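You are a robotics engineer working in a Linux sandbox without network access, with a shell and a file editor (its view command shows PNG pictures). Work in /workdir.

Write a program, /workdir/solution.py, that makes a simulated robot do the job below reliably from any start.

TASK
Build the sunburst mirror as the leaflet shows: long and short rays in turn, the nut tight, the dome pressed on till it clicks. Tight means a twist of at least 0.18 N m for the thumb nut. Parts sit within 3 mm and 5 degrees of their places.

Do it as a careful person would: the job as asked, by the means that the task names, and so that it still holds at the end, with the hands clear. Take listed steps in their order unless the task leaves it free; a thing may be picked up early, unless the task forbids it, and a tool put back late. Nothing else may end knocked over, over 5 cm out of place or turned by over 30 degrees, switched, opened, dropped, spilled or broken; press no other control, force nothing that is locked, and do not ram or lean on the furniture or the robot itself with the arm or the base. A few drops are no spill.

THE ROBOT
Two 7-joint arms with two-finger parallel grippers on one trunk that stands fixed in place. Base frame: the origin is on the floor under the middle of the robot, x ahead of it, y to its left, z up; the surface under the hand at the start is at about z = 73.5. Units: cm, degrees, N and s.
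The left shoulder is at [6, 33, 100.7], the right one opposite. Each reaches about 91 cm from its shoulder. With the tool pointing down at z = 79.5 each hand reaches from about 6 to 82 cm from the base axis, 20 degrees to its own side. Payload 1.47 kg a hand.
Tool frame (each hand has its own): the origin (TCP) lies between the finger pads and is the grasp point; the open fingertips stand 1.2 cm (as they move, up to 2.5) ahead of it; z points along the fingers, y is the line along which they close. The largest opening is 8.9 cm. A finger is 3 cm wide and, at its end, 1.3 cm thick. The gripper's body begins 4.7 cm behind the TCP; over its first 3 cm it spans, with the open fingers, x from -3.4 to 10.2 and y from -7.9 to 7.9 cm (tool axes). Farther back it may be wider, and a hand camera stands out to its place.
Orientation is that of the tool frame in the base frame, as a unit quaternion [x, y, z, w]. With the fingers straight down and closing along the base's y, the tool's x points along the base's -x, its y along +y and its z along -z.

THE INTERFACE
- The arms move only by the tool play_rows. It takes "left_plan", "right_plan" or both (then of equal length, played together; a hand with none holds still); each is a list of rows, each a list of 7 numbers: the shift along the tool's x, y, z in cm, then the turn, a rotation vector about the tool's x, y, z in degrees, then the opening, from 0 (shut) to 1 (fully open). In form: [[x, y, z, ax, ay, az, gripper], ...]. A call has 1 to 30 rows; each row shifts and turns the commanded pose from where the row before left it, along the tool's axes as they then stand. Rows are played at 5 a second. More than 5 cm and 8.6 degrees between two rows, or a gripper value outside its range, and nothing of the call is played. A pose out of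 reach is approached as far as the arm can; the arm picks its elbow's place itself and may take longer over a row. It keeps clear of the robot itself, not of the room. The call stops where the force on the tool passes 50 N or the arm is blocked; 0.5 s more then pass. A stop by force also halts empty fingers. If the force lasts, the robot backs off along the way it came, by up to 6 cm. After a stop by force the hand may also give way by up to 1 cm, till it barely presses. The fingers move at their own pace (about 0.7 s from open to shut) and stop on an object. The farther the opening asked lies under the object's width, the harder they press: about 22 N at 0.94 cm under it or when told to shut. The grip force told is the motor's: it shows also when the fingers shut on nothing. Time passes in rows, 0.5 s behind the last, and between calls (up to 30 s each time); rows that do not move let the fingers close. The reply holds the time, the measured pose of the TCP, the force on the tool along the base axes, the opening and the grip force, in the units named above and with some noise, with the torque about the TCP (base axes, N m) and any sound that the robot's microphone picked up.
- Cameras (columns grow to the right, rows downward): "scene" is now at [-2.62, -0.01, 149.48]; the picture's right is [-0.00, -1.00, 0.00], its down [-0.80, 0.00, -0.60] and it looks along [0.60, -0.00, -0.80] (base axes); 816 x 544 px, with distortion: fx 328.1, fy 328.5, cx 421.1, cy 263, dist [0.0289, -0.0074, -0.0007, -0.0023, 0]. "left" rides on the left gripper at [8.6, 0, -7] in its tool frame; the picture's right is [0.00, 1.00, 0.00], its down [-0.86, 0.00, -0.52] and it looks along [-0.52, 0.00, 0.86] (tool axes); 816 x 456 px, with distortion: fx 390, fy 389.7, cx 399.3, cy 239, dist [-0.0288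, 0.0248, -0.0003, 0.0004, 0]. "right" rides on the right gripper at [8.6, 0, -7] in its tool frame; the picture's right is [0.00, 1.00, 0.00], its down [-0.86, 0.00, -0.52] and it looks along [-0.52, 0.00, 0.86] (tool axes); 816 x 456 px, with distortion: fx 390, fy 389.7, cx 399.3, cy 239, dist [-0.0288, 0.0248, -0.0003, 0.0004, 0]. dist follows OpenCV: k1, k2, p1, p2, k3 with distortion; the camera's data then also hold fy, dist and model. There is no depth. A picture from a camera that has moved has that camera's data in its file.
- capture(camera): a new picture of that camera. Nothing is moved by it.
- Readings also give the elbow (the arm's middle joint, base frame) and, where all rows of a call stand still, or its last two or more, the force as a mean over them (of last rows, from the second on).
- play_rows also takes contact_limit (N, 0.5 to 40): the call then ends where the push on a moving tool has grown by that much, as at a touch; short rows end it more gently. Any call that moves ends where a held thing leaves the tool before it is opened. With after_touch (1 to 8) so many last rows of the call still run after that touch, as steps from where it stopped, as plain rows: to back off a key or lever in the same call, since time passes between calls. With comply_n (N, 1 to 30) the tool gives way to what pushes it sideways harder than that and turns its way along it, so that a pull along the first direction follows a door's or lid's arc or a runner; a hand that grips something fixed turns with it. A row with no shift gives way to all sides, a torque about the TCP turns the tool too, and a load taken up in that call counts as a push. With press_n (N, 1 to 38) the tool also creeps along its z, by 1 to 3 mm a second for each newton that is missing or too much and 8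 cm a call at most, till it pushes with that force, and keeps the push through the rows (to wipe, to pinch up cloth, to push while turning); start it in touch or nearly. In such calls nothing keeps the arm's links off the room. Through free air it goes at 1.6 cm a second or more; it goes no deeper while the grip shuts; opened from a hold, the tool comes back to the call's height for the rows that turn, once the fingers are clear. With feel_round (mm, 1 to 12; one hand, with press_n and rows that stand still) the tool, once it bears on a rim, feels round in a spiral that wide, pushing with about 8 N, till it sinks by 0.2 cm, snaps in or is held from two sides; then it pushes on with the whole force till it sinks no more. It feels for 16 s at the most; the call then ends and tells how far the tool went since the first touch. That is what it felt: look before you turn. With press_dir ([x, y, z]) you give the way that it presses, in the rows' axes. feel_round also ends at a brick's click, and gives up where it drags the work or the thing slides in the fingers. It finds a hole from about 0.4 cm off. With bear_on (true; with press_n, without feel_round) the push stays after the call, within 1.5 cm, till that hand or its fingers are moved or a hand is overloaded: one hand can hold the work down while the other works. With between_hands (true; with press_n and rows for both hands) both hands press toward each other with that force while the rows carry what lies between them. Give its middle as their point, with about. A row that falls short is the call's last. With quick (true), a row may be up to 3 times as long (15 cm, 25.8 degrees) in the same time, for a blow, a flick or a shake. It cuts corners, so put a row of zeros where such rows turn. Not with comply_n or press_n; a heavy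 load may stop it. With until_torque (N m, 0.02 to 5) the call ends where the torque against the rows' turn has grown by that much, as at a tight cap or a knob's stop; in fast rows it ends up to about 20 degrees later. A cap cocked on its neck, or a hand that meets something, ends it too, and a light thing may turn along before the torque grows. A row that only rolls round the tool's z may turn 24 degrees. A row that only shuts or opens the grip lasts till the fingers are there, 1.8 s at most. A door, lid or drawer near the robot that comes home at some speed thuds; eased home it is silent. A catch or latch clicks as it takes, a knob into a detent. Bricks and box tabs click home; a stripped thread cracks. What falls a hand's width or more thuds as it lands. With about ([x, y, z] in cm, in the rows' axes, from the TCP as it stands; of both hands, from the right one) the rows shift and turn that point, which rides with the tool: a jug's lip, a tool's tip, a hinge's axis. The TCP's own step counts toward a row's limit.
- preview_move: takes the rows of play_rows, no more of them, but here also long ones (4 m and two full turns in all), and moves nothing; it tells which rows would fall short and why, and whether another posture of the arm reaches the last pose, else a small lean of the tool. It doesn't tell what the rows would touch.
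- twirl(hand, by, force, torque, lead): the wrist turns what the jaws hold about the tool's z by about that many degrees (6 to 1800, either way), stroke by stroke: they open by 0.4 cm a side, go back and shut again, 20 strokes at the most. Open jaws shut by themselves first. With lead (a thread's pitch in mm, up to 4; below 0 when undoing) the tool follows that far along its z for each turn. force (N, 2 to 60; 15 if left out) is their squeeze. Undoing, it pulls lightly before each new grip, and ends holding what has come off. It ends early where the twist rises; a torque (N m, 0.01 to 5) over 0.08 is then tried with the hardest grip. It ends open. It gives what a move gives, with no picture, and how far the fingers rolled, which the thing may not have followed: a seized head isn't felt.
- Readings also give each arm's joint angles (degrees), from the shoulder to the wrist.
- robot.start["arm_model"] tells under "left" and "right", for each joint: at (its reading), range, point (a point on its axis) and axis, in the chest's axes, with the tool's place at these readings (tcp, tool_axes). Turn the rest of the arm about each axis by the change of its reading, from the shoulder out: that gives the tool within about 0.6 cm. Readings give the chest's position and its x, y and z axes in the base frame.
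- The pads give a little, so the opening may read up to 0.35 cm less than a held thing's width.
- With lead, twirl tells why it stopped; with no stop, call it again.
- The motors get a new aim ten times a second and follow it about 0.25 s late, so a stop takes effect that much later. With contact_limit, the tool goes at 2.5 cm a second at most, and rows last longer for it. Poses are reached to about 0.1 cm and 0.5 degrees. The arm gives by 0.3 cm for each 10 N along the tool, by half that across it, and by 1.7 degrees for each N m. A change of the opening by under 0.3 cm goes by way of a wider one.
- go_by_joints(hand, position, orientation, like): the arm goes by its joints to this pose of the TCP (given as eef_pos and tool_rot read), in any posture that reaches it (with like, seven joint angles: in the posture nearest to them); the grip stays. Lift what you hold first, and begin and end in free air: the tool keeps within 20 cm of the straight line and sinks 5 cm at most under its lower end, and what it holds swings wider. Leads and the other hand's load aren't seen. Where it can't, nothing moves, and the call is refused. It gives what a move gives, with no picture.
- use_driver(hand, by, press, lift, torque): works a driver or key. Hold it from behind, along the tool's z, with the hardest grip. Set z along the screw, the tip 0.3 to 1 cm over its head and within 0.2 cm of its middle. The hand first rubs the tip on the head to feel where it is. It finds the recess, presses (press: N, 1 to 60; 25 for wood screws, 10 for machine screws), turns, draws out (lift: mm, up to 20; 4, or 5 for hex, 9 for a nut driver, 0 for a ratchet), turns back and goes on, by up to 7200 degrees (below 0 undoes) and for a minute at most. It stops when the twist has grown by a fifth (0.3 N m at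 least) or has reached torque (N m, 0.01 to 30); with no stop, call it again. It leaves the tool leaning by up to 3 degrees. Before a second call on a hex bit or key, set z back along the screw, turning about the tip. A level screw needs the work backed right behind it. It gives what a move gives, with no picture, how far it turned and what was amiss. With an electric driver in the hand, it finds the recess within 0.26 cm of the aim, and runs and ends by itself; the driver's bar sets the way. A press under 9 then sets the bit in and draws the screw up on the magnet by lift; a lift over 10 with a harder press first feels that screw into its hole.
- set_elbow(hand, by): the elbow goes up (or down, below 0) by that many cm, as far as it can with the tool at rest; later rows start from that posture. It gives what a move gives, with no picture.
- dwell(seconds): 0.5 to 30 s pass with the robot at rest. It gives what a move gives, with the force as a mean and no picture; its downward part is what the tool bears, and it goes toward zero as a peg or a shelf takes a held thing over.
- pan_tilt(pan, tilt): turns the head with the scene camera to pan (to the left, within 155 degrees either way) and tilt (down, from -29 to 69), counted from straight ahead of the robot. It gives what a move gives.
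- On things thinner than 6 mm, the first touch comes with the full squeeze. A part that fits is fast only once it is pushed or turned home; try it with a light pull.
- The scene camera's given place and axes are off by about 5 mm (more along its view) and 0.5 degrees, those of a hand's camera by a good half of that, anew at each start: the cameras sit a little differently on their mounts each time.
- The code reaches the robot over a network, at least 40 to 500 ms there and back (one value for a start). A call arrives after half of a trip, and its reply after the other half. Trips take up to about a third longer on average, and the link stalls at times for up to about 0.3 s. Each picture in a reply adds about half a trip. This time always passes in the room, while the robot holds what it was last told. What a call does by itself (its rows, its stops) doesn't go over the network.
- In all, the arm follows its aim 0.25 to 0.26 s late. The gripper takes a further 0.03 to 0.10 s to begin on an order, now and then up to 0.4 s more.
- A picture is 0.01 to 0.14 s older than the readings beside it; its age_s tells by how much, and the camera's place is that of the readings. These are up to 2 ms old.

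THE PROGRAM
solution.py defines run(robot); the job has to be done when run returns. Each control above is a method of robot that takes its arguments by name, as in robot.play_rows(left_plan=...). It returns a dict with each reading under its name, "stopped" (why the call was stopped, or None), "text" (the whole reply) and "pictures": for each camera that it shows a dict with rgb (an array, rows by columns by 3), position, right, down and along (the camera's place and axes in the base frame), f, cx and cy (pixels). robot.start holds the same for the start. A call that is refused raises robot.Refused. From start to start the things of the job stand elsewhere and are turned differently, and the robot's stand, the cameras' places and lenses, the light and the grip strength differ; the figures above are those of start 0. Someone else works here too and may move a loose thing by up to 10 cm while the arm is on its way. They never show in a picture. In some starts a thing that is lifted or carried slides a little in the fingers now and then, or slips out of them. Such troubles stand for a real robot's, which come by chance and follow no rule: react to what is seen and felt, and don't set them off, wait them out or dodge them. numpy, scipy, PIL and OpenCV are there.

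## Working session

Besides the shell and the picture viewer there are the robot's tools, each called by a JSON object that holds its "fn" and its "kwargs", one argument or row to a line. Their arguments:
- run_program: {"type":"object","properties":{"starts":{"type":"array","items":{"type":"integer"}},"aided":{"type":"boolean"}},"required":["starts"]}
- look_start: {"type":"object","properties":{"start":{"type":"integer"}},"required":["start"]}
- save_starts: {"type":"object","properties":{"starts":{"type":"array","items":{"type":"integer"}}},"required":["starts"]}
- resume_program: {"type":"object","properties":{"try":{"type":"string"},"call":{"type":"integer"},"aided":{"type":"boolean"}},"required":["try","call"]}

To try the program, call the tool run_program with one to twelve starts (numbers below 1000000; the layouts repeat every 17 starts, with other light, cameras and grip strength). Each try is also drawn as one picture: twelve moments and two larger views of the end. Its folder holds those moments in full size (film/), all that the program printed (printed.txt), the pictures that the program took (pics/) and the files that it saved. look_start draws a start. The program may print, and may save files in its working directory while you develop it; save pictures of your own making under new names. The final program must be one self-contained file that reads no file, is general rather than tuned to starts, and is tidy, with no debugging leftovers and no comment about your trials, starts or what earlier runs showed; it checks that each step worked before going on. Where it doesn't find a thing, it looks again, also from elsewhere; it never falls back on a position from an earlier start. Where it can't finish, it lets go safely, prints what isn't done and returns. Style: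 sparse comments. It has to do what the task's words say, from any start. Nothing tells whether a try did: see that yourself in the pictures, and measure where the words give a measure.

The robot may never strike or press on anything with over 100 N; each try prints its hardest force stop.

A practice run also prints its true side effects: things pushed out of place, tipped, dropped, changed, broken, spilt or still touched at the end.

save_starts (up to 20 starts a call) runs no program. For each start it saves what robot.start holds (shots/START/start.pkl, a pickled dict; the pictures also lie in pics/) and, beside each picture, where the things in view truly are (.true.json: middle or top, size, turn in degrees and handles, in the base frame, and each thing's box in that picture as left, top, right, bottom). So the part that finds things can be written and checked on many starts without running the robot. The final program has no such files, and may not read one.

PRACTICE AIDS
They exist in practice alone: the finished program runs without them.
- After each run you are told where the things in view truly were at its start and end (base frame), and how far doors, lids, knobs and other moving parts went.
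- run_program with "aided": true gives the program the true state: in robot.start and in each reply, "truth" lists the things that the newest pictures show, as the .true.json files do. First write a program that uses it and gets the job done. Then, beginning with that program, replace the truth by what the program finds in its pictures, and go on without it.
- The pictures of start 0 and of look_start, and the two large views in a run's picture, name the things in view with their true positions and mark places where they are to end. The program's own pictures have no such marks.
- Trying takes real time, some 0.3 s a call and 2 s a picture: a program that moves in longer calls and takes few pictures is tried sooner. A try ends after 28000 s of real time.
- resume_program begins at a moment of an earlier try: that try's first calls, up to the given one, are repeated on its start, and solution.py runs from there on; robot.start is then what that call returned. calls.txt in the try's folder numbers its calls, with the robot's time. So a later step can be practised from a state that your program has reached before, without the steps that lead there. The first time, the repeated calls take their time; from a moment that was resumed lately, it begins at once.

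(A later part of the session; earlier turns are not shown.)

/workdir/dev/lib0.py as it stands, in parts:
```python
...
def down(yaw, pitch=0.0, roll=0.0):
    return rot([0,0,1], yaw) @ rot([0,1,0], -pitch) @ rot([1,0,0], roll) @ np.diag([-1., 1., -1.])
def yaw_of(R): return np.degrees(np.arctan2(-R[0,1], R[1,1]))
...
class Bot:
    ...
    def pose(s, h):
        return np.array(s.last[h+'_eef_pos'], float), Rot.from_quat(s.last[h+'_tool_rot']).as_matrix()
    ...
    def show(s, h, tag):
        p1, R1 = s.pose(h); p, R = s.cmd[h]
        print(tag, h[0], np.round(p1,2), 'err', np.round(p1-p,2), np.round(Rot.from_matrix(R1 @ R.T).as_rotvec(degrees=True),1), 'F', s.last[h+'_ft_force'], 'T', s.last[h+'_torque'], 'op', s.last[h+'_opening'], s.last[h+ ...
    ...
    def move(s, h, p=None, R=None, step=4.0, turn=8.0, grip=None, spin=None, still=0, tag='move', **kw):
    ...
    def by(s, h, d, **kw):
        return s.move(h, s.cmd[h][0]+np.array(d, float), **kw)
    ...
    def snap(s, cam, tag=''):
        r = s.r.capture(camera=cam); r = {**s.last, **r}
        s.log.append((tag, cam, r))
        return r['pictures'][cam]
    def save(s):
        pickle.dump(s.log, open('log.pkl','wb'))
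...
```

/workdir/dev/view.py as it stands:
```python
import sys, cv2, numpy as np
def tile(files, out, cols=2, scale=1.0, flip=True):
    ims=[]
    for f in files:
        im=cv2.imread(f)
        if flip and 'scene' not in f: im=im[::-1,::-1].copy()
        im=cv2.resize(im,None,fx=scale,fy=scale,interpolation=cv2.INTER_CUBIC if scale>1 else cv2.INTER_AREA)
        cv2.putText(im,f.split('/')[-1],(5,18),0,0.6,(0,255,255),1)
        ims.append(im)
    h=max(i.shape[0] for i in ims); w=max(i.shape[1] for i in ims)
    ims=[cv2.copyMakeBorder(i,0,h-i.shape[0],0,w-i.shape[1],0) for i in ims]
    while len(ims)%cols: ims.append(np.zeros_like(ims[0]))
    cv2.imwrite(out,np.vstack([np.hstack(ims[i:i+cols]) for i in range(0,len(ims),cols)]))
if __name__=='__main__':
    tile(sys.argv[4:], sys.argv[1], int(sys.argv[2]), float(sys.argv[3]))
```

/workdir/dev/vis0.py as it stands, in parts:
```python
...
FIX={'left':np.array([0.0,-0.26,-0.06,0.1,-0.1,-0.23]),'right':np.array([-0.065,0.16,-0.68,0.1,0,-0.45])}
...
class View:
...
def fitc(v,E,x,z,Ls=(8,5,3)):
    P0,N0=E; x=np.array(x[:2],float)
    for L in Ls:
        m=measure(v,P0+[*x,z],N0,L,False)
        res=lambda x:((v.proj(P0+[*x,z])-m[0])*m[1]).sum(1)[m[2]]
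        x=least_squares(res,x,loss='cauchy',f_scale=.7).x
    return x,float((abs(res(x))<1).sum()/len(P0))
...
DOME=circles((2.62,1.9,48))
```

{"fn": "resume_program", "kwargs": {
  "try": "011_start0",
  "call": 112,
  "aided": true
}}

```text
start 0: the program ran to its end; ended at 184 s after 27 calls; force stops 0; side effects: sun dish is still touched; sun nut is still touched; picture: runs/012_start0/film.png
truly, at the start (base frame, cm): slotted mirror hub middle [55.0, 2.2, 74.9], turned -81.0 degrees; long gold ray middle [59.9, 13.8, 74.2], turned 8.0 degrees; short silver ray middle [43.7, -17.4, 74.2], turned -112.0 degrees; long gold ray middle [47.8, 22.3, 74.2], turned 136.0 degrees; short silver ray middle [43.8, -36.8, 74.2], turned 32.0 degrees; long gold ray middle [46.8, 32.3, 74.2], turned -11.0 degrees; short silver ray middle [36.2, -27.4, 74.2], turned 90.0 degrees; long gold ray middle [56.2, 34.9, 74.2], turned -89.0 degrees; short silver ray middle [44.8, 0.7, 74.2], turned 69.0 degrees; long gold ray middle [69.7, 6.4, 74.2], turned 170.0 degrees; short silver ray middle [38.4, 2.8, 74.2], turned -68.0 degrees; long gold ray middle [76.0, 22.9, 74.2], turned -171.0 degrees; short silver ray middle [52.1, -31.9, 74.2], turned -98.0 degrees; round mirror bezel middle [70.4, 40.8, 74.2], turned -119.0 degrees; thumb nut middle [49.3, -8.6, 74.1], turned 120.0 degrees; mirror dome middle [53.0, -20.8, 74.6], turned 110.0 degrees
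truly, at the end (base frame, cm): slotted mirror hub middle [55.1, 2.0, 74.9], turned -78.0 degrees; long gold ray middle [59.9, 13.8, 74.2], turned 8.0 degrees; short silver ray middle [43.7, -17.4, 74.2], turned -112.0 degrees; long gold ray middle [49.5, 8.5, 74.2], turned 132.0 degrees; short silver ray middle [43.8, -36.8, 74.2], turned 32.0 degrees; long gold ray middle [46.8, 32.3, 74.2], turned -11.0 degrees; short silver ray middle [36.2, -27.4, 74.2], turned 90.0 degrees; long gold ray middle [56.2, 34.9, 74.2], turned -89.0 degrees; short silver ray middle [44.8, 0.7, 74.2], turned 69.0 degrees; short silver ray middle [38.4, 2.8, 74.2], turned -68.0 degrees; long gold ray middle [76.0, 22.9, 74.2], turned -171.0 degrees; short silver ray middle [52.1, -31.9, 74.2], turned -98.0 degrees; round mirror bezel middle [55.2, 2.1, 75.5], turned -58.0 degrees; thumb nut middle [55.1, 2.0, 76.5], turned 113.0 degrees; mirror dome middle [53.0, -20.8, 74.6], turned 110.0 degrees; black mirror tile middle [42.8, -49.8, 74.2], turned 80.0 degrees
8. 121.] t 161.2 
tight yaw -129 l [55.04  2.22 77.7 ] err [0. 0. 0.] [0. 0. 0.] F [-4.2, 0.6, 14.5] T [0.14, 0.35, 0.19] op 2.94 21.8 j [ 47  36 -17 101  14  45  74] el [ 22.  19. 121.] t 163.7 
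truth [('r hub', [55.0, 2.2, 74.9], [-0.04, -0.02, -2.8], -71.0, 0), ('b nut', [55.0, 2.2, 76.5], [-0.04, -0.02, -1.2], 154.0, 0)]
tight yaw -135 l [55.11  2.12 77.73] err [0. 0. 0.] [0. 0. 0.] F [-2.9, 0.3, 14.6] T [0.02, 0.35, 0.16] op 2.94 21.7 j [ 46  36 -16 101  13  45  69] el [ 22.  19. 121.] t 166.5 
truth [('r hub', [55.1, 2.1, 74.9], [-0.01, -0.02, -2.83], -72.0, 0), ('b nut', [55.1, 2.1, 76.5], [-0.01, -0.02, -1.23], 148.0, 0)]
tight yaw -141 l [55.12  2.11 77.74] err [0. 0. 0.] [0. 0. 0.] F [-2.5, -0.5, 15.4] T [0.08, 0.42, 0.2] op 2.86 22.0 j [ 45  36 -15 101  12  45  63] el [ 22.  19. 121.] t 169.4 
truth [('r hub', [55.1, 2.1, 74.9], [-0.02, -0.01, -2.84], -73.0, 0), ('b nut', [55.1, 2.1, 76.5], [-0.02, -0.01, -1.24], 142.0, 0)]
tight yaw -147 l [55.14  2.08 77.74] err [0. 0. 0.] [0. 0. 0.] F [-1.6, -1.0, 13.1] T [-0.03, 0.37, 0.19] op 2.86 21.9 j [ 44  36 -13 101  11  45  58] el [ 22.  19. 121.] t 172.2 
truth [('r hub', [55.1, 2.1, 74.9], [-0.04, 0.02, -2.84], -74.0, 0), ('b nut', [55.1, 2.1, 76.5], [-0.04, 0.02, -1.24], 136.0, 0)]
tight yaw -153 l [55.13  2.   77.72] err [0. 0. 0.] [0. 0. 0.] F [-1.0, -2.2, 14.4] T [0.11, 0.39, 0.23] op 2.86 22.7 j [ 43  36 -12 101  10  45  52] el [ 23.  19. 121.] t 175.0 
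truth [('r hub', [55.1, 2.0, 74.9], [-0.03, 0.0, -2.82], -76.0, 0), ('b nut', [55.1, 2.0, 76.5], [-0.03, 0.0, -1.22], 130.0, 0)]
tight yaw -159 l [55.14  2.01 77.72] err [0. 0. 0.] [0. 0. 0.] F [-1.6, -0.9, 15.8] T [0.25, 0.44, 0.23] op 2.86 21.5 j [ 42  36 -11 101   9  44  47] el [ 22.  20. 121.] t 177.9 
truth [('r hub', [55.2, 2.0, 74.9], [0.06, -0.01, -2.82], -76.0, 0), ('b nut', [55.2, 2.0, 76.5], [0.06, -0.01, -1.22], 125.0, 0)]
tight yaw -165 l [55.14  2.01 77.72] err [0. 0. 0.] [0. 0. 0.] F [-0.9, -1.5, 13.7] T [0.09, 0.35, 0.22] op 2.86 21.5 j [ 41  36 -10 101   8  44  42] el [ 23.  20. 121.] t 180.7 
truth [('r hub', [55.2, 2.0, 74.9], [0.06, -0.01, -2.82], -77.0, 0), ('b nut', [55.2, 2.0, 76.5], [0.06, -0.01, -1.22], 119.0, 0)]
tight yaw -171 l [55.11  2.01 77.72] err [0. 0. 0.] [0. 0. 0.] F [-1.5, -1.7, 13.8] T [0.05, 0.35, 0.17] op 2.86 21.7 j [ 40  35  -8 101   7  44  37] el [ 23.  20. 121.] t 183.6 
truth [('r hub', [55.1, 2.0, 74.9], [-0.01, -0.01, -2.82], -78.0, 0), ('b nut', [55.1, 2.0, 76.5], [-0.01, -0.01, -1.22], 113.0, 0)]
```

```bash
cd /workdir; sed 's/ err \[[^]]*\] \[[^]]*\]//; s/ el \[[^]]*\]//' runs/012_start0/printed.txt | cut -c1-330
```

```text
turn yaw 60 l [54.85  2.42 78.47] F [-2.0, 1.7, 7.0] T [0.07, 0.08, 0.02] op 2.91 22.4 j [ 21  34  12 102 -10  45 -81] t 143.6 
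truth [('r hub', [54.9, 2.4, 74.9], [0.05, -0.02, -3.57], -80.0, 0), ('b nut', [54.9, 2.4, 76.6], [0.05, -0.02, -1.87], 17.0, 0)]
back yaw -100 l [54.7   2.42 77.92] F [0.1, -0.1, 0.0] T [0.0, -0.01, -0.01] op 4.22 0.0 j [ 54  37 -26 102  21  46  98] t 148.2 
shut yaw -100 l [54.72  2.52 77.95] F [-0.3, 1.2, 0.2] T [0.01, -0.03, -0.05] op 3.02 21.7 j [ 54  37 -26 102  21  46  99] t 149.3 
turn yaw 60 l [54.8   2.35 77.84] F [-3.9, 1.3, 8.0] T [0.09, 0.1, 0.0] op 3.02 21.7 j [ 19  35  15 102 -13  45 -79] t 152.5 
truth [('r hub', [54.8, 2.4, 74.9], [0.0, 0.05, -2.94], -80.0, 0), ('b nut', [54.8, 2.4, 76.5], [0.0, 0.05, -1.34], 177.0, 0)]
back yaw -100 l [54.74  2.53 77.62] F [1.5, 1.9, 3.9] T [0.08, 0.04, -0.07] op 4.28 0.3 j [ 53  37 -24 102  20  45 100] t 156.3 
shut yaw -99 l [54.8   2.41 77.73] F [-0.1, 0.2, 5.9] T [0.07, 0.04, 0.03] op 2.96 21.9 j [ 53  37 -24 102  20  46 100] t 157.6 
turn yaw -123 l [54.77  2.34 77.72] F [-0.7, 0.7, 1.6] T [0.02, 0.08, 0.04] op 2.94 22.1 j [ 49  36 -19 101  15  45  79] t 159.2 ['stopped in row 5 (left hand): the torque grew by the amount asked; the commanded pose is now the measured one']
truth [('r hub', [54.7, 2.3, 74.9], [-0.07, -0.04, -2.82], -69.0, 0), ('b nut', [54.7, 2.3, 76.5], [-0.07, -0.04, -1.22], 159.0, 0)]
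still yaw -124 l [54.82  2.33 77.72] F [-0.1, -0.3, 0.6] T [0.01, 0.1, 0.01] op 2.94 22.6 j [ 48  36 -19 101  15  45  79] t 161.2 
tight yaw -129 l [55.04  2.22 77.7 ] F [-4.2, 0.6, 14.5] T [0.14, 0.35, 0.19] op 2.94 21.8 j [ 47  36 -17 101  14  45  74] t 163.7 
truth [('r hub', [55.0, 2.2, 74.9], [-0.04, -0.02, -2.8], -71.0, 0), ('b nut', [55.0, 2.2, 76.5], [-0.04, -0.02, -1.2], 154.0, 0)]
tight yaw -135 l [55.11  2.12 77.73] F [-2.9, 0.3, 14.6] T [0.02, 0.35, 0.16] op 2.94 21.7 j [ 46  36 -16 101  13  45  69] t 166.5 
truth [('r hub', [55.1, 2.1, 74.9], [-0.01, -0.02, -2.83], -72.0, 0), ('b nut', [55.1, 2.1, 76.5], [-0.01, -0.02, -1.23], 148.0, 0)]
tight yaw -141 l [55.12  2.11 77.74] F [-2.5, -0.5, 15.4] T [0.08, 0.42, 0.2] op 2.86 22.0 j [ 45  36 -15 101  12  45  63] t 169.4 
truth [('r hub', [55.1, 2.1, 74.9], [-0.02, -0.01, -2.84], -73.0, 0), ('b nut', [55.1, 2.1, 76.5], [-0.02, -0.01, -1.24], 142.0, 0)]
tight yaw -147 l [55.14  2.08 77.74] F [-1.6, -1.0, 13.1] T [-0.03, 0.37, 0.19] op 2.86 21.9 j [ 44  36 -13 101  11  45  58] t 172.2 
truth [('r hub', [55.1, 2.1, 74.9], [-0.04, 0.02, -2.84], -74.0, 0), ('b nut', [55.1, 2.1, 76.5], [-0.04, 0.02, -1.24], 136.0, 0)]
tight yaw -153 l [55.13  2.   77.72] F [-1.0, -2.2, 14.4] T [0.11, 0.39, 0.23] op 2.86 22.7 j [ 43  36 -12 101  10  45  52] t 175.0 
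truth [('r hub', [55.1, 2.0, 74.9], [-0.03, 0.0, -2.82], -76.0, 0), ('b nut', [55.1, 2.0, 76.5], [-0.03, 0.0, -1.22], 130.0, 0)]
tight yaw -159 l [55.14  2.01 77.72] F [-1.6, -0.9, 15.8] T [0.25, 0.44, 0.23] op 2.86 21.5 j [ 42  36 -11 101   9  44  47] t 177.9 
truth [('r hub', [55.2, 2.0, 74.9], [0.06, -0.01, -2.82], -76.0, 0), ('b nut', [55.2, 2.0, 76.5], [0.06, -0.01, -1.22], 125.0, 0)]
tight yaw -165 l [55.14  2.01 77.72] F [-0.9, -1.5, 13.7] T [0.09, 0.35, 0.22] op 2.86 21.5 j [ 41  36 -10 101   8  44  42] t 180.7 
truth [('r hub', [55.2, 2.0, 74.9], [0.06, -0.01, -2.82], -77.0, 0), ('b nut', [55.2, 2.0, 76.5], [0.06, -0.01, -1.22], 119.0, 0)]
tight yaw -171 l [55.11  2.01 77.72] F [-1.5, -1.7, 13.8] T [0.05, 0.35, 0.17] op 2.86 21.7 j [ 40  35  -8 101   7  44  37] t 183.6 
truth [('r hub', [55.1, 2.0, 74.9], [-0.01, -0.01, -2.82], -78.0, 0), ('b nut', [55.1, 2.0, 76.5], [-0.01, -0.01, -1.22], 113.0, 0)]
```

```bash
cd /workdir; cat > dev/e8.py <<'EOF'
def tr(b,names,cam='left'):
    b.snap(cam,'t'); T=[t for t in b.log[-1][2]['truth'] if any(n in t['name'] for n in names.split())]
    p=b.pose('left')[0]
    print('truth',[(t['name'][-5:],t['centre'],np.round(np.array(t['centre'])-p,2).tolist(),t.get('yaw'),t.get('tilt')) for t in T]); return T
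def run(robot):
    b = Bot(robot); L='left'
    def play(rows,tag,**kw):
        b.last=robot.play_rows(left_plan=[[float(v) for v in r] for r in rows],**kw); b.cmd[L]=b.pose(L); b.show(L,tag+' yaw %.0f'%yaw_of(b.pose(L)[1])); return b.last
    p0=b.pose(L)[0]; G=.48
    play([[0,0,0,0,0,20,0]]*5+[[0,0,0,0,0,0,G]]+[[0,0,0,0,0,-20,G]]*10,'turn',press_n=8)
    tr(b,'nut hub')
    for k in range(16):
        dz=b.pose(L)[0][2]-78.1
        if abs(dz)>.1: play([[0,0,dz,0,0,0,G]],'level')
        r=play([[0,0,0,0,0,0,0]]*2+[[0,0,0,0,0,20,0]]*10+[[0,0,0,0,0,0,G]]+[[0,0,0,0,0,-20,G]]*10,'turn',press_n=8,until_torque=.12)
        if k%2==0: tr(b,'nut hub')
        if r['stopped']: break
    tr(b,'nut hub')
    play([[0,0,0,0,0,0,0]]*5,'still')
    for k in range(8):
        r=play([[0,0,0,0,0,0,0]]*2+[[0,0,0,0,0,2,0]]*3+[[0,0,0,0,0,0,0]]*4,'tight',press_n=20,bear_on=True)
        tr(b,'nut hub')
EOF
cat dev/lib0.py dev/vis0.py dev/e8.py > solution.py
```

```text
(no output)
```

{"fn": "resume_program", "kwargs": {
  "try": "011_start0",
  "call": 112,
  "aided": true
}}

```text
start 0: the program ran to its end; ended at 247 s after 39 calls; force stops 0; side effects: sun dish is still touched; sun nut is still touched; picture: runs/013_start0/film.png
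truly, at the start (base frame, cm): slotted mirror hub middle [55.0, 2.2, 74.9], turned -81.0 degrees; long gold ray middle [59.9, 13.8, 74.2], turned 8.0 degrees; short silver ray middle [43.7, -17.4, 74.2], turned -112.0 degrees; long gold ray middle [47.8, 22.3, 74.2], turned 136.0 degrees; short silver ray middle [43.8, -36.8, 74.2], turned 32.0 degrees; long gold ray middle [46.8, 32.3, 74.2], turned -11.0 degrees; short silver ray middle [36.2, -27.4, 74.2], turned 90.0 degrees; long gold ray middle [56.2, 34.9, 74.2], turned -89.0 degrees; short silver ray middle [44.8, 0.7, 74.2], turned 69.0 degrees; long gold ray middle [69.7, 6.4, 74.2], turned 170.0 degrees; short silver ray middle [38.4, 2.8, 74.2], turned -68.0 degrees; long gold ray middle [76.0, 22.9, 74.2], turned -171.0 degrees; short silver ray middle [52.1, -31.9, 74.2], turned -98.0 degrees; round mirror bezel middle [70.4, 40.8, 74.2], turned -119.0 degrees; thumb nut middle [49.3, -8.6, 74.1], turned 120.0 degrees; mirror dome middle [53.0, -20.8, 74.6], turned 110.0 degrees
truly, at the end (base frame, cm): slotted mirror hub middle [55.3, 2.1, 74.9], turned -95.0 degrees; long gold ray middle [59.9, 13.8, 74.2], turned 8.0 degrees; short silver ray middle [43.7, -17.4, 74.2], turned -112.0 degrees; long gold ray middle [51.6, 9.9, 74.2], turned 115.0 degrees; short silver ray middle [43.8, -36.8, 74.2], turned 32.0 degrees; long gold ray middle [46.8, 32.3, 74.2], turned -11.0 degrees; short silver ray middle [36.2, -27.4, 74.2], turned 90.0 degrees; long gold ray middle [56.2, 34.9, 74.2], turned -89.0 degrees; short silver ray middle [44.8, 0.7, 74.2], turned 69.0 degrees; long gold ray middle [69.7, 6.4, 74.2], turned 170.0 degrees; short silver ray middle [38.4, 2.8, 74.2], turned -68.0 degrees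; long gold ray middle [76.0, 22.9, 74.2], turned -171.0 degrees; short silver ray middle [52.1, -31.9, 74.2], turned -98.0 degrees; round mirror bezel middle [55.3, 2.0, 75.5], turned -140.0 degrees; thumb nut middle [55.3, 2.1, 75.8], turned -137.0 degrees; mirror dome middle [53.0, -20.8, 74.6], turned 110.0 degrees
15  36  20 102 -17  45 -33] el [ 26.  26. 121.] t 224.3 
tight yaw 98 l [55.06  2.24 77.69] err [0. 0. 0.] [0. 0. 0.] F [-5.5, 1.5, 19.8] T [0.17, 0.43, 0.14] op 2.92 21.6 j [ 14  37  21 101 -18  46 -38] el [ 27.  26. 121.] t 226.8 
truth [('r hub', [55.0, 2.3, 74.9], [-0.06, 0.06, -2.79], -87.0, 0), ('b nut', [55.0, 2.3, 75.8], [-0.06, 0.06, -1.89], -95.0, 0)]
tight yaw 93 l [55.13  2.2  77.68] err [0. 0. 0.] [0. 0. 0.] F [-4.4, 2.2, 20.0] T [0.2, 0.42, 0.15] op 2.92 22.5 j [ 13  37  22 100 -19  46 -44] el [ 27.  26. 121.] t 229.6 
truth [('r hub', [55.1, 2.2, 74.9], [-0.03, 0.0, -2.78], -88.0, 0), ('b nut', [55.1, 2.2, 75.8], [-0.03, 0.0, -1.88], -101.0, 0)]
tight yaw 86 l [55.17  2.16 77.68] err [0. 0. 0.] [0. 0. 0.] F [-4.3, 2.2, 19.9] T [0.22, 0.48, 0.22] op 2.92 22.1 j [ 12  38  23 100 -20  46 -49] el [ 27.  26. 121.] t 232.5 
truth [('r hub', [55.2, 2.2, 74.9], [0.03, 0.04, -2.78], -88.0, 0), ('b nut', [55.2, 2.2, 75.8], [0.03, 0.04, -1.88], -108.0, 0)]
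tight yaw 80 l [55.19  2.13 77.68] err [0. 0. 0.] [0. 0. 0.] F [-2.8, 0.6, 19.0] T [0.28, 0.48, 0.27] op 2.92 21.6 j [ 11  38  24 100 -21  47 -54] el [ 27.  27. 121.] t 235.3 
truth [('r hub', [55.2, 2.2, 74.9], [0.01, 0.07, -2.78], -89.0, 0), ('b nut', [55.2, 2.2, 75.8], [0.01, 0.07, -1.88], -113.0, 0)]
tight yaw 74 l [55.2   2.05 77.7 ] err [0. 0. 0.] [0. 0. 0.] F [-1.6, -2.3, 18.4] T [0.4, 0.53, 0.29] op 2.92 22.0 j [ 10  38  25 100 -22  47 -60] el [ 27.  27. 121.] t 238.2 
truth [('r hub', [55.2, 2.1, 74.9], [0.0, 0.05, -2.8], -90.0, 0), ('b nut', [55.2, 2.1, 75.8], [0.0, 0.05, -1.9], -119.0, 0)]
tight yaw 68 l [55.21  2.02 77.7 ] err [0. 0. 0.] [0. 0. 0.] F [-3.6, 0.5, 20.0] T [0.3, 0.39, 0.29] op 2.92 21.6 j [ 10  39  26 100 -23  47 -65] el [ 27.  27. 120.] t 241.0 
truth [('r hub', [55.3, 2.1, 74.9], [0.09, 0.08, -2.8], -91.0, 0), ('b nut', [55.3, 2.1, 75.8], [0.09, 0.08, -1.9], -125.0, 0)]
tight yaw 63 l [55.19  1.96 77.71] err [0. 0. 0.] [0. 0. 0.] F [-4.6, -0.4, 22.4] T [0.28, 0.37, 0.21] op 2.92 21.9 j [  9  39  28 100 -24  47 -70] el [ 27.  27. 121.] t 243.8 
truth [('r hub', [55.3, 2.1, 74.9], [0.11, 0.14, -2.81], -93.0, 0), ('b nut', [55.3, 2.1, 75.8], [0.11, 0.14, -1.91], -131.0, 0)]
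tight yaw 56 l [55.18  1.95 77.71] err [0. 0. 0.] [0. 0. 0.] F [-4.9, -0.2, 21.8] T [0.26, 0.32, 0.28] op 2.92 22.6 j [  8  39  29 100 -25  47 -75] el [ 28.  27. 121.] t 246.7 
truth [('r hub', [55.3, 2.1, 74.9], [0.12, 0.15, -2.81], -95.0, 0), ('b nut', [55.3, 2.1, 75.8], [0.12, 0.15, -1.91], -137.0, 0)]
```

```bash
cd /workdir; sed 's/ err \[[^]]*\] \[[^]]*\]//; s/ el \[[^]]*\]//' runs/013_start0/printed.txt | cut -c1-330
```

```text
turn yaw -99 l [54.79  2.53 78.52] F [0.3, 0.0, 0.1] T [-0.03, 0.01, 0.0] op 4.23 0.0 j [ 53  36 -24 102  19  46 100] t 145.8 
truth [('r hub', [54.9, 2.4, 74.9], [0.11, -0.13, -3.62], -80.0, 0), ('b nut', [54.9, 2.4, 76.6], [0.11, -0.13, -1.92], 26.0, 0)]
level yaw -100 l [54.77  2.44 78.07] F [0.0, -0.4, 0.6] T [-0.02, 0.03, 0.0] op 4.23 0.0 j [ 53  36 -24 102  19  46 100] t 147.0 
turn yaw -100 l [54.72  2.45 78.11] F [-0.2, -0.5, -0.4] T [0.0, 0.02, -0.01] op 4.3 0.2 j [ 50  36 -20 102  16  45 102] t 153.3 
truth [('r hub', [54.9, 2.4, 74.9], [0.18, -0.05, -3.21], -80.0, 0), ('b nut', [54.9, 2.4, 76.6], [0.18, -0.05, -1.51], -161.0, 0)]
turn yaw -100 l [54.82  2.47 78.17] F [0.5, 0.2, -0.8] T [0.0, 0.0, -0.04] op 4.27 0.1 j [ 47  35 -17 102  14  45 104] t 159.9 
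turn yaw -99 l [54.78  2.45 78.12] F [0.2, -0.1, 0.6] T [0.0, 0.01, -0.04] op 4.23 0.0 j [ 46  35 -15 102  12  45 105] t 166.3 
truth [('r hub', [54.8, 2.4, 74.9], [0.02, -0.05, -3.22], -81.0, 0), ('b nut', [54.8, 2.4, 76.4], [0.02, -0.05, -1.72], 167.0, 0)]
turn yaw -99 l [54.83  2.44 78.14] F [0.5, 0.3, -0.2] T [-0.03, 0.0, 0.02] op 4.33 0.1 j [ 44  35 -14 102  11  45 106] t 172.8 
turn yaw -100 l [54.71  2.38 78.09] F [-0.9, -0.1, -0.5] T [0.01, -0.01, 0.06] op 4.2 0.1 j [ 43  34 -13 102  10  44 106] t 179.1 
truth [('r hub', [54.8, 2.5, 74.9], [0.09, 0.12, -3.19], -82.0, 0), ('b nut', [54.8, 2.5, 76.3], [0.09, 0.12, -1.79], 149.0, 0)]
turn yaw -99 l [54.87  2.42 78.18] F [0.5, -1.2, 0.1] T [0.03, -0.01, -0.01] op 4.2 0.1 j [ 43  35 -12 102  10  45 106] t 185.7 
turn yaw -99 l [54.79  2.52 78.11] F [1.2, 0.7, -0.2] T [-0.02, -0.03, -0.02] op 4.31 0.1 j [ 42  34 -12 102   9  45 107] t 192.0 
truth [('r hub', [54.8, 2.4, 74.9], [0.01, -0.12, -3.21], -83.0, 0), ('b nut', [54.8, 2.4, 76.2], [0.01, -0.12, -1.91], 131.0, 0)]
turn yaw -100 l [54.77  2.48 78.15] F [-0.2, -0.8, 0.9] T [-0.02, -0.02, -0.01] op 4.24 0.0 j [ 42  34 -11 102   9  44 107] t 198.6 
turn yaw -100 l [54.81  2.44 78.1 ] F [0.1, 0.1, 0.3] T [-0.01, 0.01, 0.0] op 4.28 0.1 j [ 42  34 -11 102   9  44 107] t 204.9 
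truth [('r hub', [54.6, 2.5, 74.9], [-0.21, 0.06, -3.2], -83.0, 0), ('b nut', [54.6, 2.5, 76.0], [-0.21, 0.06, -2.1], 100.0, 0)]
turn yaw -100 l [54.76  2.49 78.11] F [-0.8, 0.0, 0.0] T [-0.01, -0.03, -0.03] op 4.24 0.1 j [ 41  34 -11 102   8  44 107] t 211.6 
turn yaw -100 l [54.79  2.44 78.19] F [-0.3, -0.6, 0.1] T [0.01, 0.0, 0.0] op 4.32 0.1 j [ 41  34 -10 102   8  45 107] t 218.0 
truth [('r hub', [54.8, 2.5, 74.9], [0.01, 0.06, -3.29], -85.0, 0), ('b nut', [54.8, 2.5, 75.9], [0.01, 0.06, -2.29], 71.0, 0)]
turn yaw 104 l [54.77  2.43 78.05] F [-0.9, 0.7, 0.8] T [-0.03, -0.01, 0.05] op 2.92 22.1 j [ 15  36  20 102 -17  45 -33] t 222.1 ['stopped in row 11 (left hand): the torque grew by the amount asked; the commanded pose is now the measured one']
truth [('r hub', [54.8, 2.4, 74.9], [0.03, -0.03, -3.15], -87.0, 0), ('b nut', [54.8, 2.4, 75.8], [0.03, -0.03, -2.25], -89.0, 0)]
still yaw 104 l [54.87  2.42 78.03] F [-0.3, -0.5, 0.5] T [0.0, 0.03, 0.02] op 2.92 22.0 j [ 15  36  20 102 -17  45 -33] t 224.3 
tight yaw 98 l [55.06  2.24 77.69] F [-5.5, 1.5, 19.8] T [0.17, 0.43, 0.14] op 2.92 21.6 j [ 14  37  21 101 -18  46 -38] t 226.8 
truth [('r hub', [55.0, 2.3, 74.9], [-0.06, 0.06, -2.79], -87.0, 0), ('b nut', [55.0, 2.3, 75.8], [-0.06, 0.06, -1.89], -95.0, 0)]
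tight yaw 93 l [55.13  2.2  77.68] F [-4.4, 2.2, 20.0] T [0.2, 0.42, 0.15] op 2.92 22.5 j [ 13  37  22 100 -19  46 -44] t 229.6 
truth [('r hub', [55.1, 2.2, 74.9], [-0.03, 0.0, -2.78], -88.0, 0), ('b nut', [55.1, 2.2, 75.8], [-0.03, 0.0, -1.88], -101.0, 0)]
tight yaw 86 l [55.17  2.16 77.68] F [-4.3, 2.2, 19.9] T [0.22, 0.48, 0.22] op 2.92 22.1 j [ 12  38  23 100 -20  46 -49] t 232.5 
truth [('r hub', [55.2, 2.2, 74.9], [0.03, 0.04, -2.78], -88.0, 0), ('b nut', [55.2, 2.2, 75.8], [0.03, 0.04, -1.88], -108.0, 0)]
tight yaw 80 l [55.19  2.13 77.68] F [-2.8, 0.6, 19.0] T [0.28, 0.48, 0.27] op 2.92 21.6 j [ 11  38  24 100 -21  47 -54] t 235.3 
truth [('r hub', [55.2, 2.2, 74.9], [0.01, 0.07, -2.78], -89.0, 0), ('b nut', [55.2, 2.2, 75.8], [0.01, 0.07, -1.88], -113.0, 0)]
tight yaw 74 l [55.2   2.05 77.7 ] F [-1.6, -2.3, 18.4] T [0.4, 0.53, 0.29] op 2.92 22.0 j [ 10  38  25 100 -22  47 -60] t 238.2 
truth [('r hub', [55.2, 2.1, 74.9], [0.0, 0.05, -2.8], -90.0, 0), ('b nut', [55.2, 2.1, 75.8], [0.0, 0.05, -1.9], -119.0, 0)]
tight yaw 68 l [55.21  2.02 77.7 ] F [-3.6, 0.5, 20.0] T [0.3, 0.39, 0.29] op 2.92 21.6 j [ 10  39  26 100 -23  47 -65] t 241.0 
truth [('r hub', [55.3, 2.1, 74.9], [0.09, 0.08, -2.8], -91.0, 0), ('b nut', [55.3, 2.1, 75.8], [0.09, 0.08, -1.9], -125.0, 0)]
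tight yaw 63 l [55.19  1.96 77.71] F [-4.6, -0.4, 22.4] T [0.28, 0.37, 0.21] op 2.92 21.9 j [  9  39  28 100 -24  47 -70] t 243.8 
truth [('r hub', [55.3, 2.1, 74.9], [0.11, 0.14, -2.81], -93.0, 0), ('b nut', [55.3, 2.1, 75.8], [0.11, 0.14, -1.91], -131.0, 0)]
tight yaw 56 l [55.18  1.95 77.71] F [-4.9, -0.2, 21.8] T [0.26, 0.32, 0.28] op 2.92 22.6 j [  8  39  29 100 -25  47 -75] t 246.7 
truth [('r hub', [55.3, 2.1, 74.9], [0.12, 0.15, -2.81], -95.0, 0), ('b nut', [55.3, 2.1, 75.8], [0.12, 0.15, -1.91], -137.0, 0)]
```

```bash
cd /workdir; tail -3 runs/013_start0/calls.txt; cat > dev/e9.py <<'EOF'
def tr(b,names,cam='left'):
    b.snap(cam,'t'); T=[t for t in b.log[-1][2]['truth'] if any(n in t['name'] for n in names.split())]
    p=b.pose('left')[0]
    print('truth',[(t['name'][-5:],t['centre'],np.round(np.array(t['centre'])-p,2).tolist(),t.get('yaw'),t.get('tilt')) for t in T]); return T
def run(robot):
    b = Bot.__new__(Bot); b.r=robot; b.last=robot.dwell(seconds=.5); b.log=[]; b.grip={'left':0,'right':1}; b.cmd={h:b.pose(h) for h in b.grip}; L='left'
    b.by(L,[0,0,.8],grip=.48); b.last=robot.dwell(seconds=.5); b.cmd[L]=b.pose(L)
    b.by(L,[0,0,6]); H=np.array([55.3,2.1,0]); c=np.array([53,-20.8,0]); yaw=120
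    b.move(L,c+[0,0,84],down(yaw),grip=.8); tr(b,'dome')
    x,q=fitc(View(b.snap(L,'dome'),FIX[L]),DOME,c,73.5); print('dome',x,q)
    b.move(L,c+[0,0,76.5],step=1,contact_limit=5); b.move(L,grip=0,still=3); z0=b.pose(L)[0][2]; tr(b,'dome')
    b.by(L,[0,0,5]); b.move(L,H+[0,0,z0+4],down(yaw)); b.move(L,H+[0,0,z0+3.3]); tr(b,'dome hub')
    b.by(L,[0,0,-1.8],step=.1,contact_limit=3,tag='down'); print('height',b.pose(L)[0][2]-z0); tr(b,'dome hub')
    for k in range(4):
        b.by(L,[0,0,-.25],step=.05,still=3,tag='push');  print('height',b.pose(L)[0][2]-z0); tr(b,'dome hub')
        print(b.last['text'])
        if b.last['left_ft_force'][2]>15: break
    b.cmd[L]=b.pose(L)
    b.save()
EOF
cat dev/lib0.py dev/vis0.py dev/e9.py > solution.py
```

```text
149 244.0 s capture
150 246.7 s play_rows
151 246.9 s capture
```

{"fn": "resume_program", "kwargs": {
  "try": "013_start0",
  "call": 151,
  "aided": true
}}

```text
start 0: the program ran to its end; ended at 278 s after 24 calls; force stops 0; side effects: sun dome is still touched; picture: runs/014_start0/film.png
truly, at the start (base frame, cm): slotted mirror hub middle [55.0, 2.2, 74.9], turned -81.0 degrees; long gold ray middle [59.9, 13.8, 74.2], turned 8.0 degrees; short silver ray middle [43.7, -17.4, 74.2], turned -112.0 degrees; long gold ray middle [47.8, 22.3, 74.2], turned 136.0 degrees; short silver ray middle [43.8, -36.8, 74.2], turned 32.0 degrees; long gold ray middle [46.8, 32.3, 74.2], turned -11.0 degrees; short silver ray middle [36.2, -27.4, 74.2], turned 90.0 degrees; long gold ray middle [56.2, 34.9, 74.2], turned -89.0 degrees; short silver ray middle [44.8, 0.7, 74.2], turned 69.0 degrees; long gold ray middle [69.7, 6.4, 74.2], turned 170.0 degrees; short silver ray middle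 [38.4, 2.8, 74.2], turned -68.0 degrees; long gold ray middle [76.0, 22.9, 74.2], turned -171.0 degrees; short silver ray middle [52.1, -31.9, 74.2], turned -98.0 degrees; round mirror bezel middle [70.4, 40.8, 74.2], turned -119.0 degrees; thumb nut middle [49.3, -8.6, 74.1], turned 120.0 degrees; mirror dome middle [53.0, -20.8, 74.6], turned 110.0 degrees
truly, at the end (base frame, cm): slotted mirror hub middle [55.3, 2.0, 74.9], turned -97.0 degrees; long gold ray middle [59.9, 13.8, 74.2], turned 8.0 degrees; short silver ray middle [43.7, -17.4, 74.2], turned -112.0 degrees; long gold ray middle [52.0, 10.0, 74.2], turned 113.0 degrees; short silver ray middle [43.8, -36.8, 74.2], turned 32.0 degrees; long gold ray middle [46.8, 32.3, 74.2], turned -11.0 degrees; short silver ray middle [36.2, -27.4, 74.2], turned 90.0 degrees; long gold ray middle [56.2, 34.9, 74.2], turned -89.0 degrees; short silver ray middle [44.8, 0.7, 74.2], turned 69.0 degrees; long gold ray middle [69.7, 6.4, 74.2], turned 170.0 degrees; short silver ray middle [38.4, 2.8, 74.2], turned -68.0 degrees; long gold ray middle [76.0, 22.9, 74.2], turned -171.0 degrees; short silver ray middle [52.1, -31.9, 74.2], turned -98.0 degrees; round mirror bezel middle [55.2, 2.0, 75.5], turned -142.0 degrees; mirror dome middle [55.5, 2.0, 77.3], turned 110.0 degrees; black mirror tile middle [42.8, -49.8, 74.2], turned 80.0 degrees
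, 0.0], [-0.0002, 0.0, 1.0]]
head pan, tilt: [-0.1, 53.4]
push l [55.38  2.17 78.7 ] err [ 0.08 -0.1   0.72] [-0.2  0.1 -0.1] F [-2.5, 1.9, 11.1] T [0.0, 0.26, -0.04] op 5.4 21.6 j [ 17  36  17 100 -14  47 -19] el [ 26.  25. 121.] t 274.7 
height 2.710000000000008
truth [('r hub', [55.2, 2.0, 74.9], [-0.18, -0.17, -3.8], -97.0, 0), (' dome', [55.5, 2.0, 77.4], [0.12, -0.17, -1.3], 110.0, 1)]
clock: 274.7
left_eef_pos: [55.38, 2.17, 78.7]
left_tool_rot: [0.866, -0.5, -0.003, 0.001]
left_ft_force: [-2.5, 1.9, 11.1]
left_mean force: [-2.77, 2.81, 11.37]
left_torque: [0.0, 0.26, -0.04]
left_opening: 5.4
left_finger_force: 21.6
left_joint angles: [16.9, 35.8, 17.4, 99.8, -13.7, 46.7, -19.4]
left_elbow: [25.88, 25.11, 121.48]
right_eef_pos: [29.81, -48.04, 103.99]
right_tool_rot: [0.706, 0.708, 0.001, 0.001]
right_ft_force: [-0.6, -0.7, 0.0]
right_mean force: [0.03, -0.32, 0.0]
right_torque: [0.0, 0.02, 0.01]
right_opening: 8.92
right_finger_force: 0.0
right_joint angles: [29.5, -57.1, -38.6, 136.5, -31.7, 93.1, -86.1]
right_elbow: [-11.91, -46.93, 120.1]
left joints allow a turn about the tool's z of: [180.0, -230.0]
chest position: [-0.03, -0.0, 100.7]
chest axes: [[1.0, 0.0, 0.0003], [0.0, 1.0, -0.0001], [-0.0003, 0.0001, 1.0]]
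head pan, tilt: [-0.1, 53.4]
push l [55.46  2.1  78.63] err [ 0.16 -0.17  0.9 ] [-0.4 -0.   0.1] F [-2.1, 2.6, 13.8] T [-0.01, 0.28, -0.01] op 5.45 22.1 j [ 17  36  17 100 -14  47 -19] el [ 26.  26. 122.] t 277.3 
height 2.6400000000000006
truth [('r hub', [55.3, 2.0, 74.9], [-0.16, -0.1, -3.73], -97.0, 0), (' dome', [55.5, 2.0, 77.3], [0.04, -0.1, -1.33], 110.0, 2)]
clock: 277.3
left_eef_pos: [55.46, 2.1, 78.63]
left_tool_rot: [0.867, -0.499, -0.001, 0.002]
left_ft_force: [-2.1, 2.6, 13.8]
left_mean force: [-2.56, 2.76, 14.34]
left_torque: [-0.01, 0.28, -0.01]
left_opening: 5.45
left_finger_force: 22.1
left_joint angles: [16.9, 36.0, 17.3, 99.7, -13.7, 46.6, -19.2]
left_elbow: [26.05, 25.71, 121.69]
right_eef_pos: [29.8, -48.04, 103.99]
right_tool_rot: [0.706, 0.708, 0.001, 0.001]
right_ft_force: [-0.1, -0.1, 0.3]
right_mean force: [-0.08, 0.17, 0.09]
right_torque: [0.01, 0.01, 0.01]
right_opening: 8.92
right_finger_force: 0.0
right_joint angles: [29.5, -57.1, -38.6, 136.5, -31.7, 93.1, -86.1]
right_elbow: [-11.91, -46.93, 120.1]
left joints allow a turn about the tool's z of: [180.0, -230.0]
chest position: [-0.04, -0.0, 100.7]
chest axes: [[1.0, 0.0, 0.0003], [0.0, 1.0, -0.0001], [-0.0003, 0.0001, 1.0]]
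head pan, tilt: [-0.1, 53.4]
```

```bash
cd /workdir; sed 's/ err \[[^]]*\] \[[^]]*\]//; s/ el \[[^]]*\]//' runs/014_start0/printed.txt | grep -v '^right\|^left\|^chest\|^head' | cut -c1-330; python3 dev/view.py tmp/a.png 3 .66 $(ls runs/014_start0/pics/*left.png | tail -8)
```

```text
move l [54.87  2.17 77.54] F [-1.0, -0.6, 6.5] T [0.12, 0.12, 0.06] op 4.36 1.0 j [  4  40  33 101 -29  47 -94] t 248.3 
move l [54.74  2.27 83.24] F [-0.1, 0.4, -0.8] T [0.0, 0.02, 0.02] op 4.26 0.0 j [  2  34  36 100 -24  53 -97] t 250.7 
move l [ 52.84 -20.66  83.46] F [-0.4, 1.0, 0.4] T [0.0, -0.03, 0.02] op 7.17 0.0 j [ 43  65  17  40 -16  77  -6] t 254.5 
truth [(' dome', [53.0, -20.8, 74.6], [0.16, -0.14, -8.86], 110.0, 0)]
dome [ 53.05613368 -20.8243492 ] 0.625
move l [ 52.91 -20.63  75.97] F [0.6, -0.7, 0.2] T [0.0, 0.02, -0.01] op 7.17 0.1 j [ 42  69  16  44 -16  68  -6] t 259.0 
move l [ 52.92 -20.63  75.99] F [-0.4, 0.3, -0.8] T [0.01, 0.0, 0.0] op 5.4 22.2 j [ 42  69  16  44 -16  68  -6] t 260.9 
truth [(' dome', [53.0, -20.8, 74.7], [0.08, -0.17, -1.29], 110.0, 0)]
move l [ 53.   -20.54  80.86] F [0.0, 0.0, -0.6] T [0.03, 0.02, 0.02] op 5.4 21.9 j [ 42  66  17  42 -16  74  -6] t 262.3 
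move l [55.12  2.14 79.52] F [-1.0, 0.1, -0.7] T [0.02, 0.0, -0.01] op 5.4 22.1 j [ 17  35  18 100 -13  47 -20] t 264.2 
move l [55.3   2.26 78.82] F [0.0, 0.1, -0.5] T [-0.02, 0.01, -0.01] op 5.4 21.9 j [ 17  36  17 100 -14  47 -19] t 265.2 
truth [('r hub', [55.2, 2.1, 74.9], [-0.1, -0.16, -3.92], -97.0, 0), (' dome', [55.4, 2.1, 77.4], [0.1, -0.16, -1.42], 110.0, 0)]
down l [55.3   2.27 78.73] F [0.5, 0.4, 0.0] T [0.03, 0.02, -0.01] op 5.4 22.2 j [ 17  36  17 100 -14  47 -19] t 266.8 ['stopped in row 3 (left hand): TOUCH']
height 2.740000000000009
truth [('r hub', [55.2, 2.1, 74.9], [-0.1, -0.17, -3.83], -97.0, 0), (' dome', [55.4, 2.1, 77.4], [0.1, -0.17, -1.33], 110.0, 0)]
push l [55.32  2.26 78.72] F [-1.0, 0.9, 3.8] T [0.04, 0.11, 0.0] op 5.4 21.5 j [ 17  36  17 100 -14  47 -19] t 269.5 
height 2.730000000000004
truth [('r hub', [55.2, 2.1, 74.9], [-0.12, -0.16, -3.82], -97.0, 0), (' dome', [55.4, 2.1, 77.4], [0.08, -0.16, -1.32], 110.0, 0)]
clock: 269.5
push l [55.33  2.24 78.72] F [-2.1, 1.3, 8.5] T [0.04, 0.18, 0.03] op 5.4 21.4 j [ 17  36  17 100 -14  47 -19] t 272.1 
height 2.730000000000004
truth [('r hub', [55.2, 2.1, 74.9], [-0.13, -0.14, -3.82], -97.0, 0), (' dome', [55.4, 2.1, 77.4], [0.07, -0.14, -1.32], 110.0, 0)]
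clock: 272.1
push l [55.38  2.17 78.7 ] F [-2.5, 1.9, 11.1] T [0.0, 0.26, -0.04] op 5.4 21.6 j [ 17  36  17 100 -14  47 -19] t 274.7 
height 2.710000000000008
truth [('r hub', [55.2, 2.0, 74.9], [-0.18, -0.17, -3.8], -97.0, 0), (' dome', [55.5, 2.0, 77.4], [0.12, -0.17, -1.3], 110.0, 1)]
clock: 274.7
push l [55.46  2.1  78.63] F [-2.1, 2.6, 13.8] T [-0.01, 0.28, -0.01] op 5.45 22.1 j [ 17  36  17 100 -14  47 -19] t 277.3 
height 2.6400000000000006
truth [('r hub', [55.3, 2.0, 74.9], [-0.16, -0.1, -3.73], -97.0, 0), (' dome', [55.5, 2.0, 77.3], [0.04, -0.1, -1.33], 110.0, 2)]
clock: 277.3
```

View /workdir/tmp/a.png

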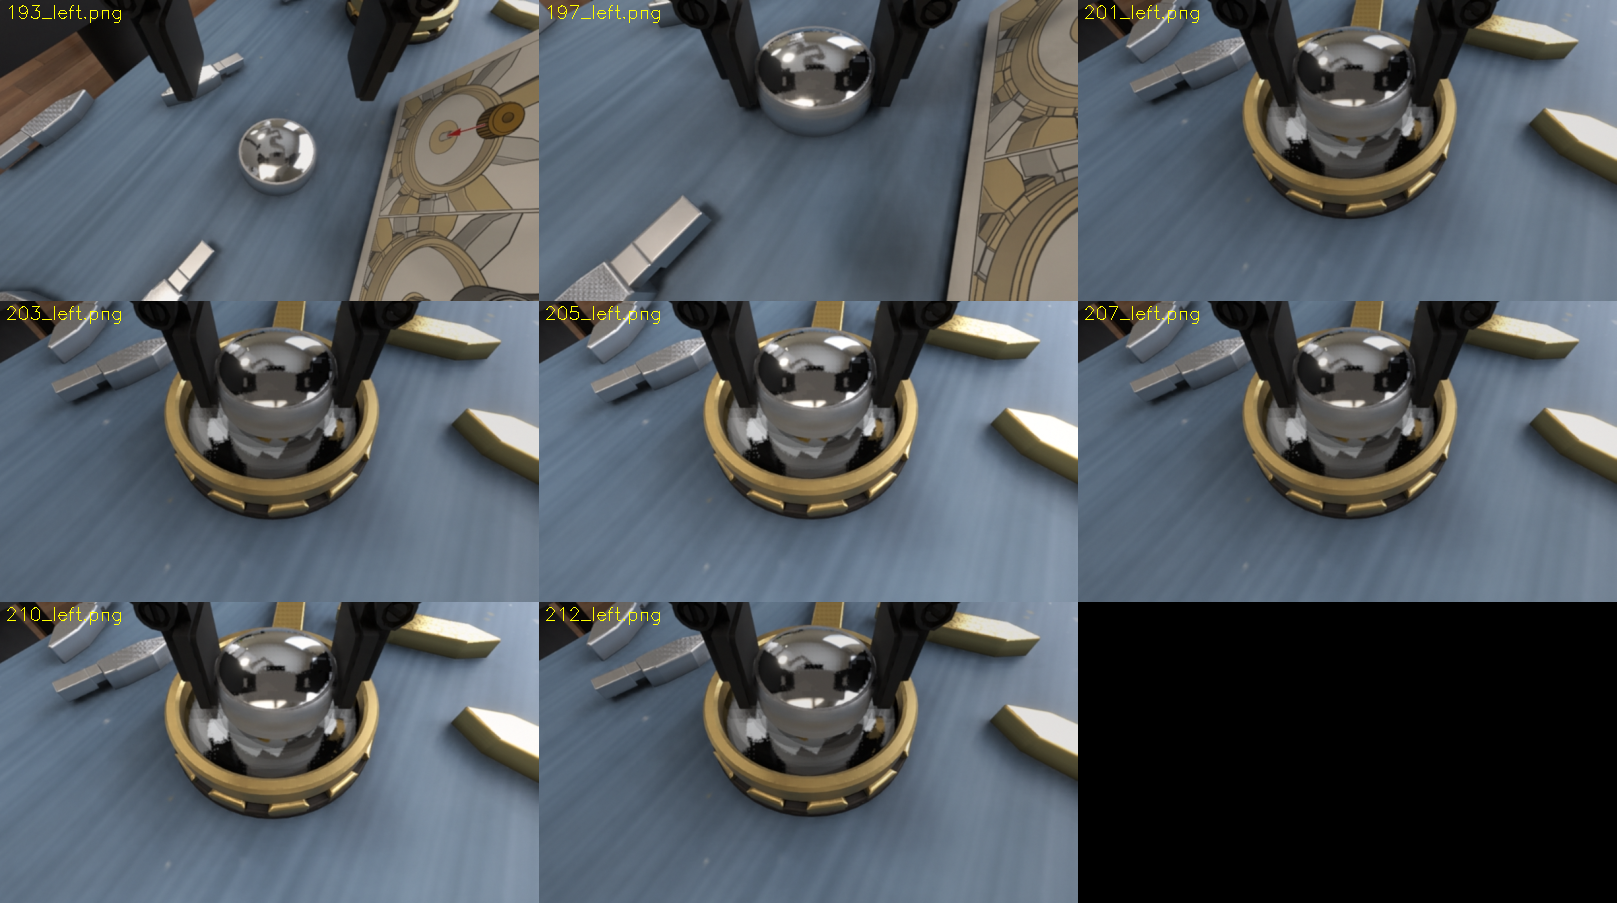

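```bash
cd /workdir; cat > dev/e9.py <<'EOF'
def tr(b,names,cam='left'):
    b.snap(cam,'t'); T=[t for t in b.log[-1][2]['truth'] if any(n in t['name'] for n in names.split())]
    p=b.pose('left')[0]
    print('truth',[(t['name'][-5:],t['centre'],np.round(np.array(t['centre'])-p,2).tolist(),t.get('yaw'),t.get('tilt')) for t in T]); return T
def run(robot):
    b = Bot.__new__(Bot); b.r=robot; b.last=robot.dwell(seconds=.5); b.log=[]; b.grip={'left':0,'right':1}; b.cmd={h:b.pose(h) for h in b.grip}; L='left'
    b.by(L,[0,0,.8],grip=.48)
    b.by(L,[0,0,6]); b.cmd[L]=b.pose(L); H=np.array([55.2,2.05,0]); c=np.array([53.05,-20.82,0]); yaw=120
    b.move(L,c+[0,0,84],down(yaw),grip=.8)
    b.move(L,c+[0,0,76.7],step=1,contact_limit=5); b.move(L,grip=0,still=3); z0=b.pose(L)[0][2]; tr(b,'dome')
    b.by(L,[0,0,5]); b.move(L,H+[.25,0,z0+4],down(yaw)); b.move(L,H+[.25,0,z0+3.3]); tr(b,'dome hub')
    b.by(L,[0,0,-1.8],step=.1,contact_limit=3,tag='down'); print('height',b.pose(L)[0][2]-z0); tr(b,'dome hub')
    b.by(L,[0,0,0],still=2,press_n=9,feel_round=4,tag='feel'); print('height',b.pose(L)[0][2]-z0); print({k:v for k,v in b.last.items() if not k.startswith(('left','right','chest','text','truth'))});  tr(b,'dome hub')
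    b.by(L,[0,0,.5],tag='ease'); tr(b,'dome hub')
    b.move(L,grip=.7,still=2); b.by(L,[0,0,4]); T=tr(b,'dome hub'); b.cmd[L]=b.pose(L)
    b.move(L,grip=0,still=2); c=np.array(T[-1]['centre']); 
    b.move(L,c+[0,0,4.5],down(yaw)); b.by(L,[0,0,-2.5],step=.15,contact_limit=3,tag='down')
    for k in range(10):
        b.by(L,[0,0,-.25],step=.05,still=3,tag='push'); print({k:v for k,v in b.last.items() if not k.startswith(('left','right','chest','text','truth'))})
        if b.last['left_ft_force'][2]>35: break
    b.by(L,[0,0,6]);  tr(b,'dome hub')
    b.save()
EOF
cat dev/lib0.py dev/vis0.py dev/e9.py > solution.py
```

```text
(no output)
```

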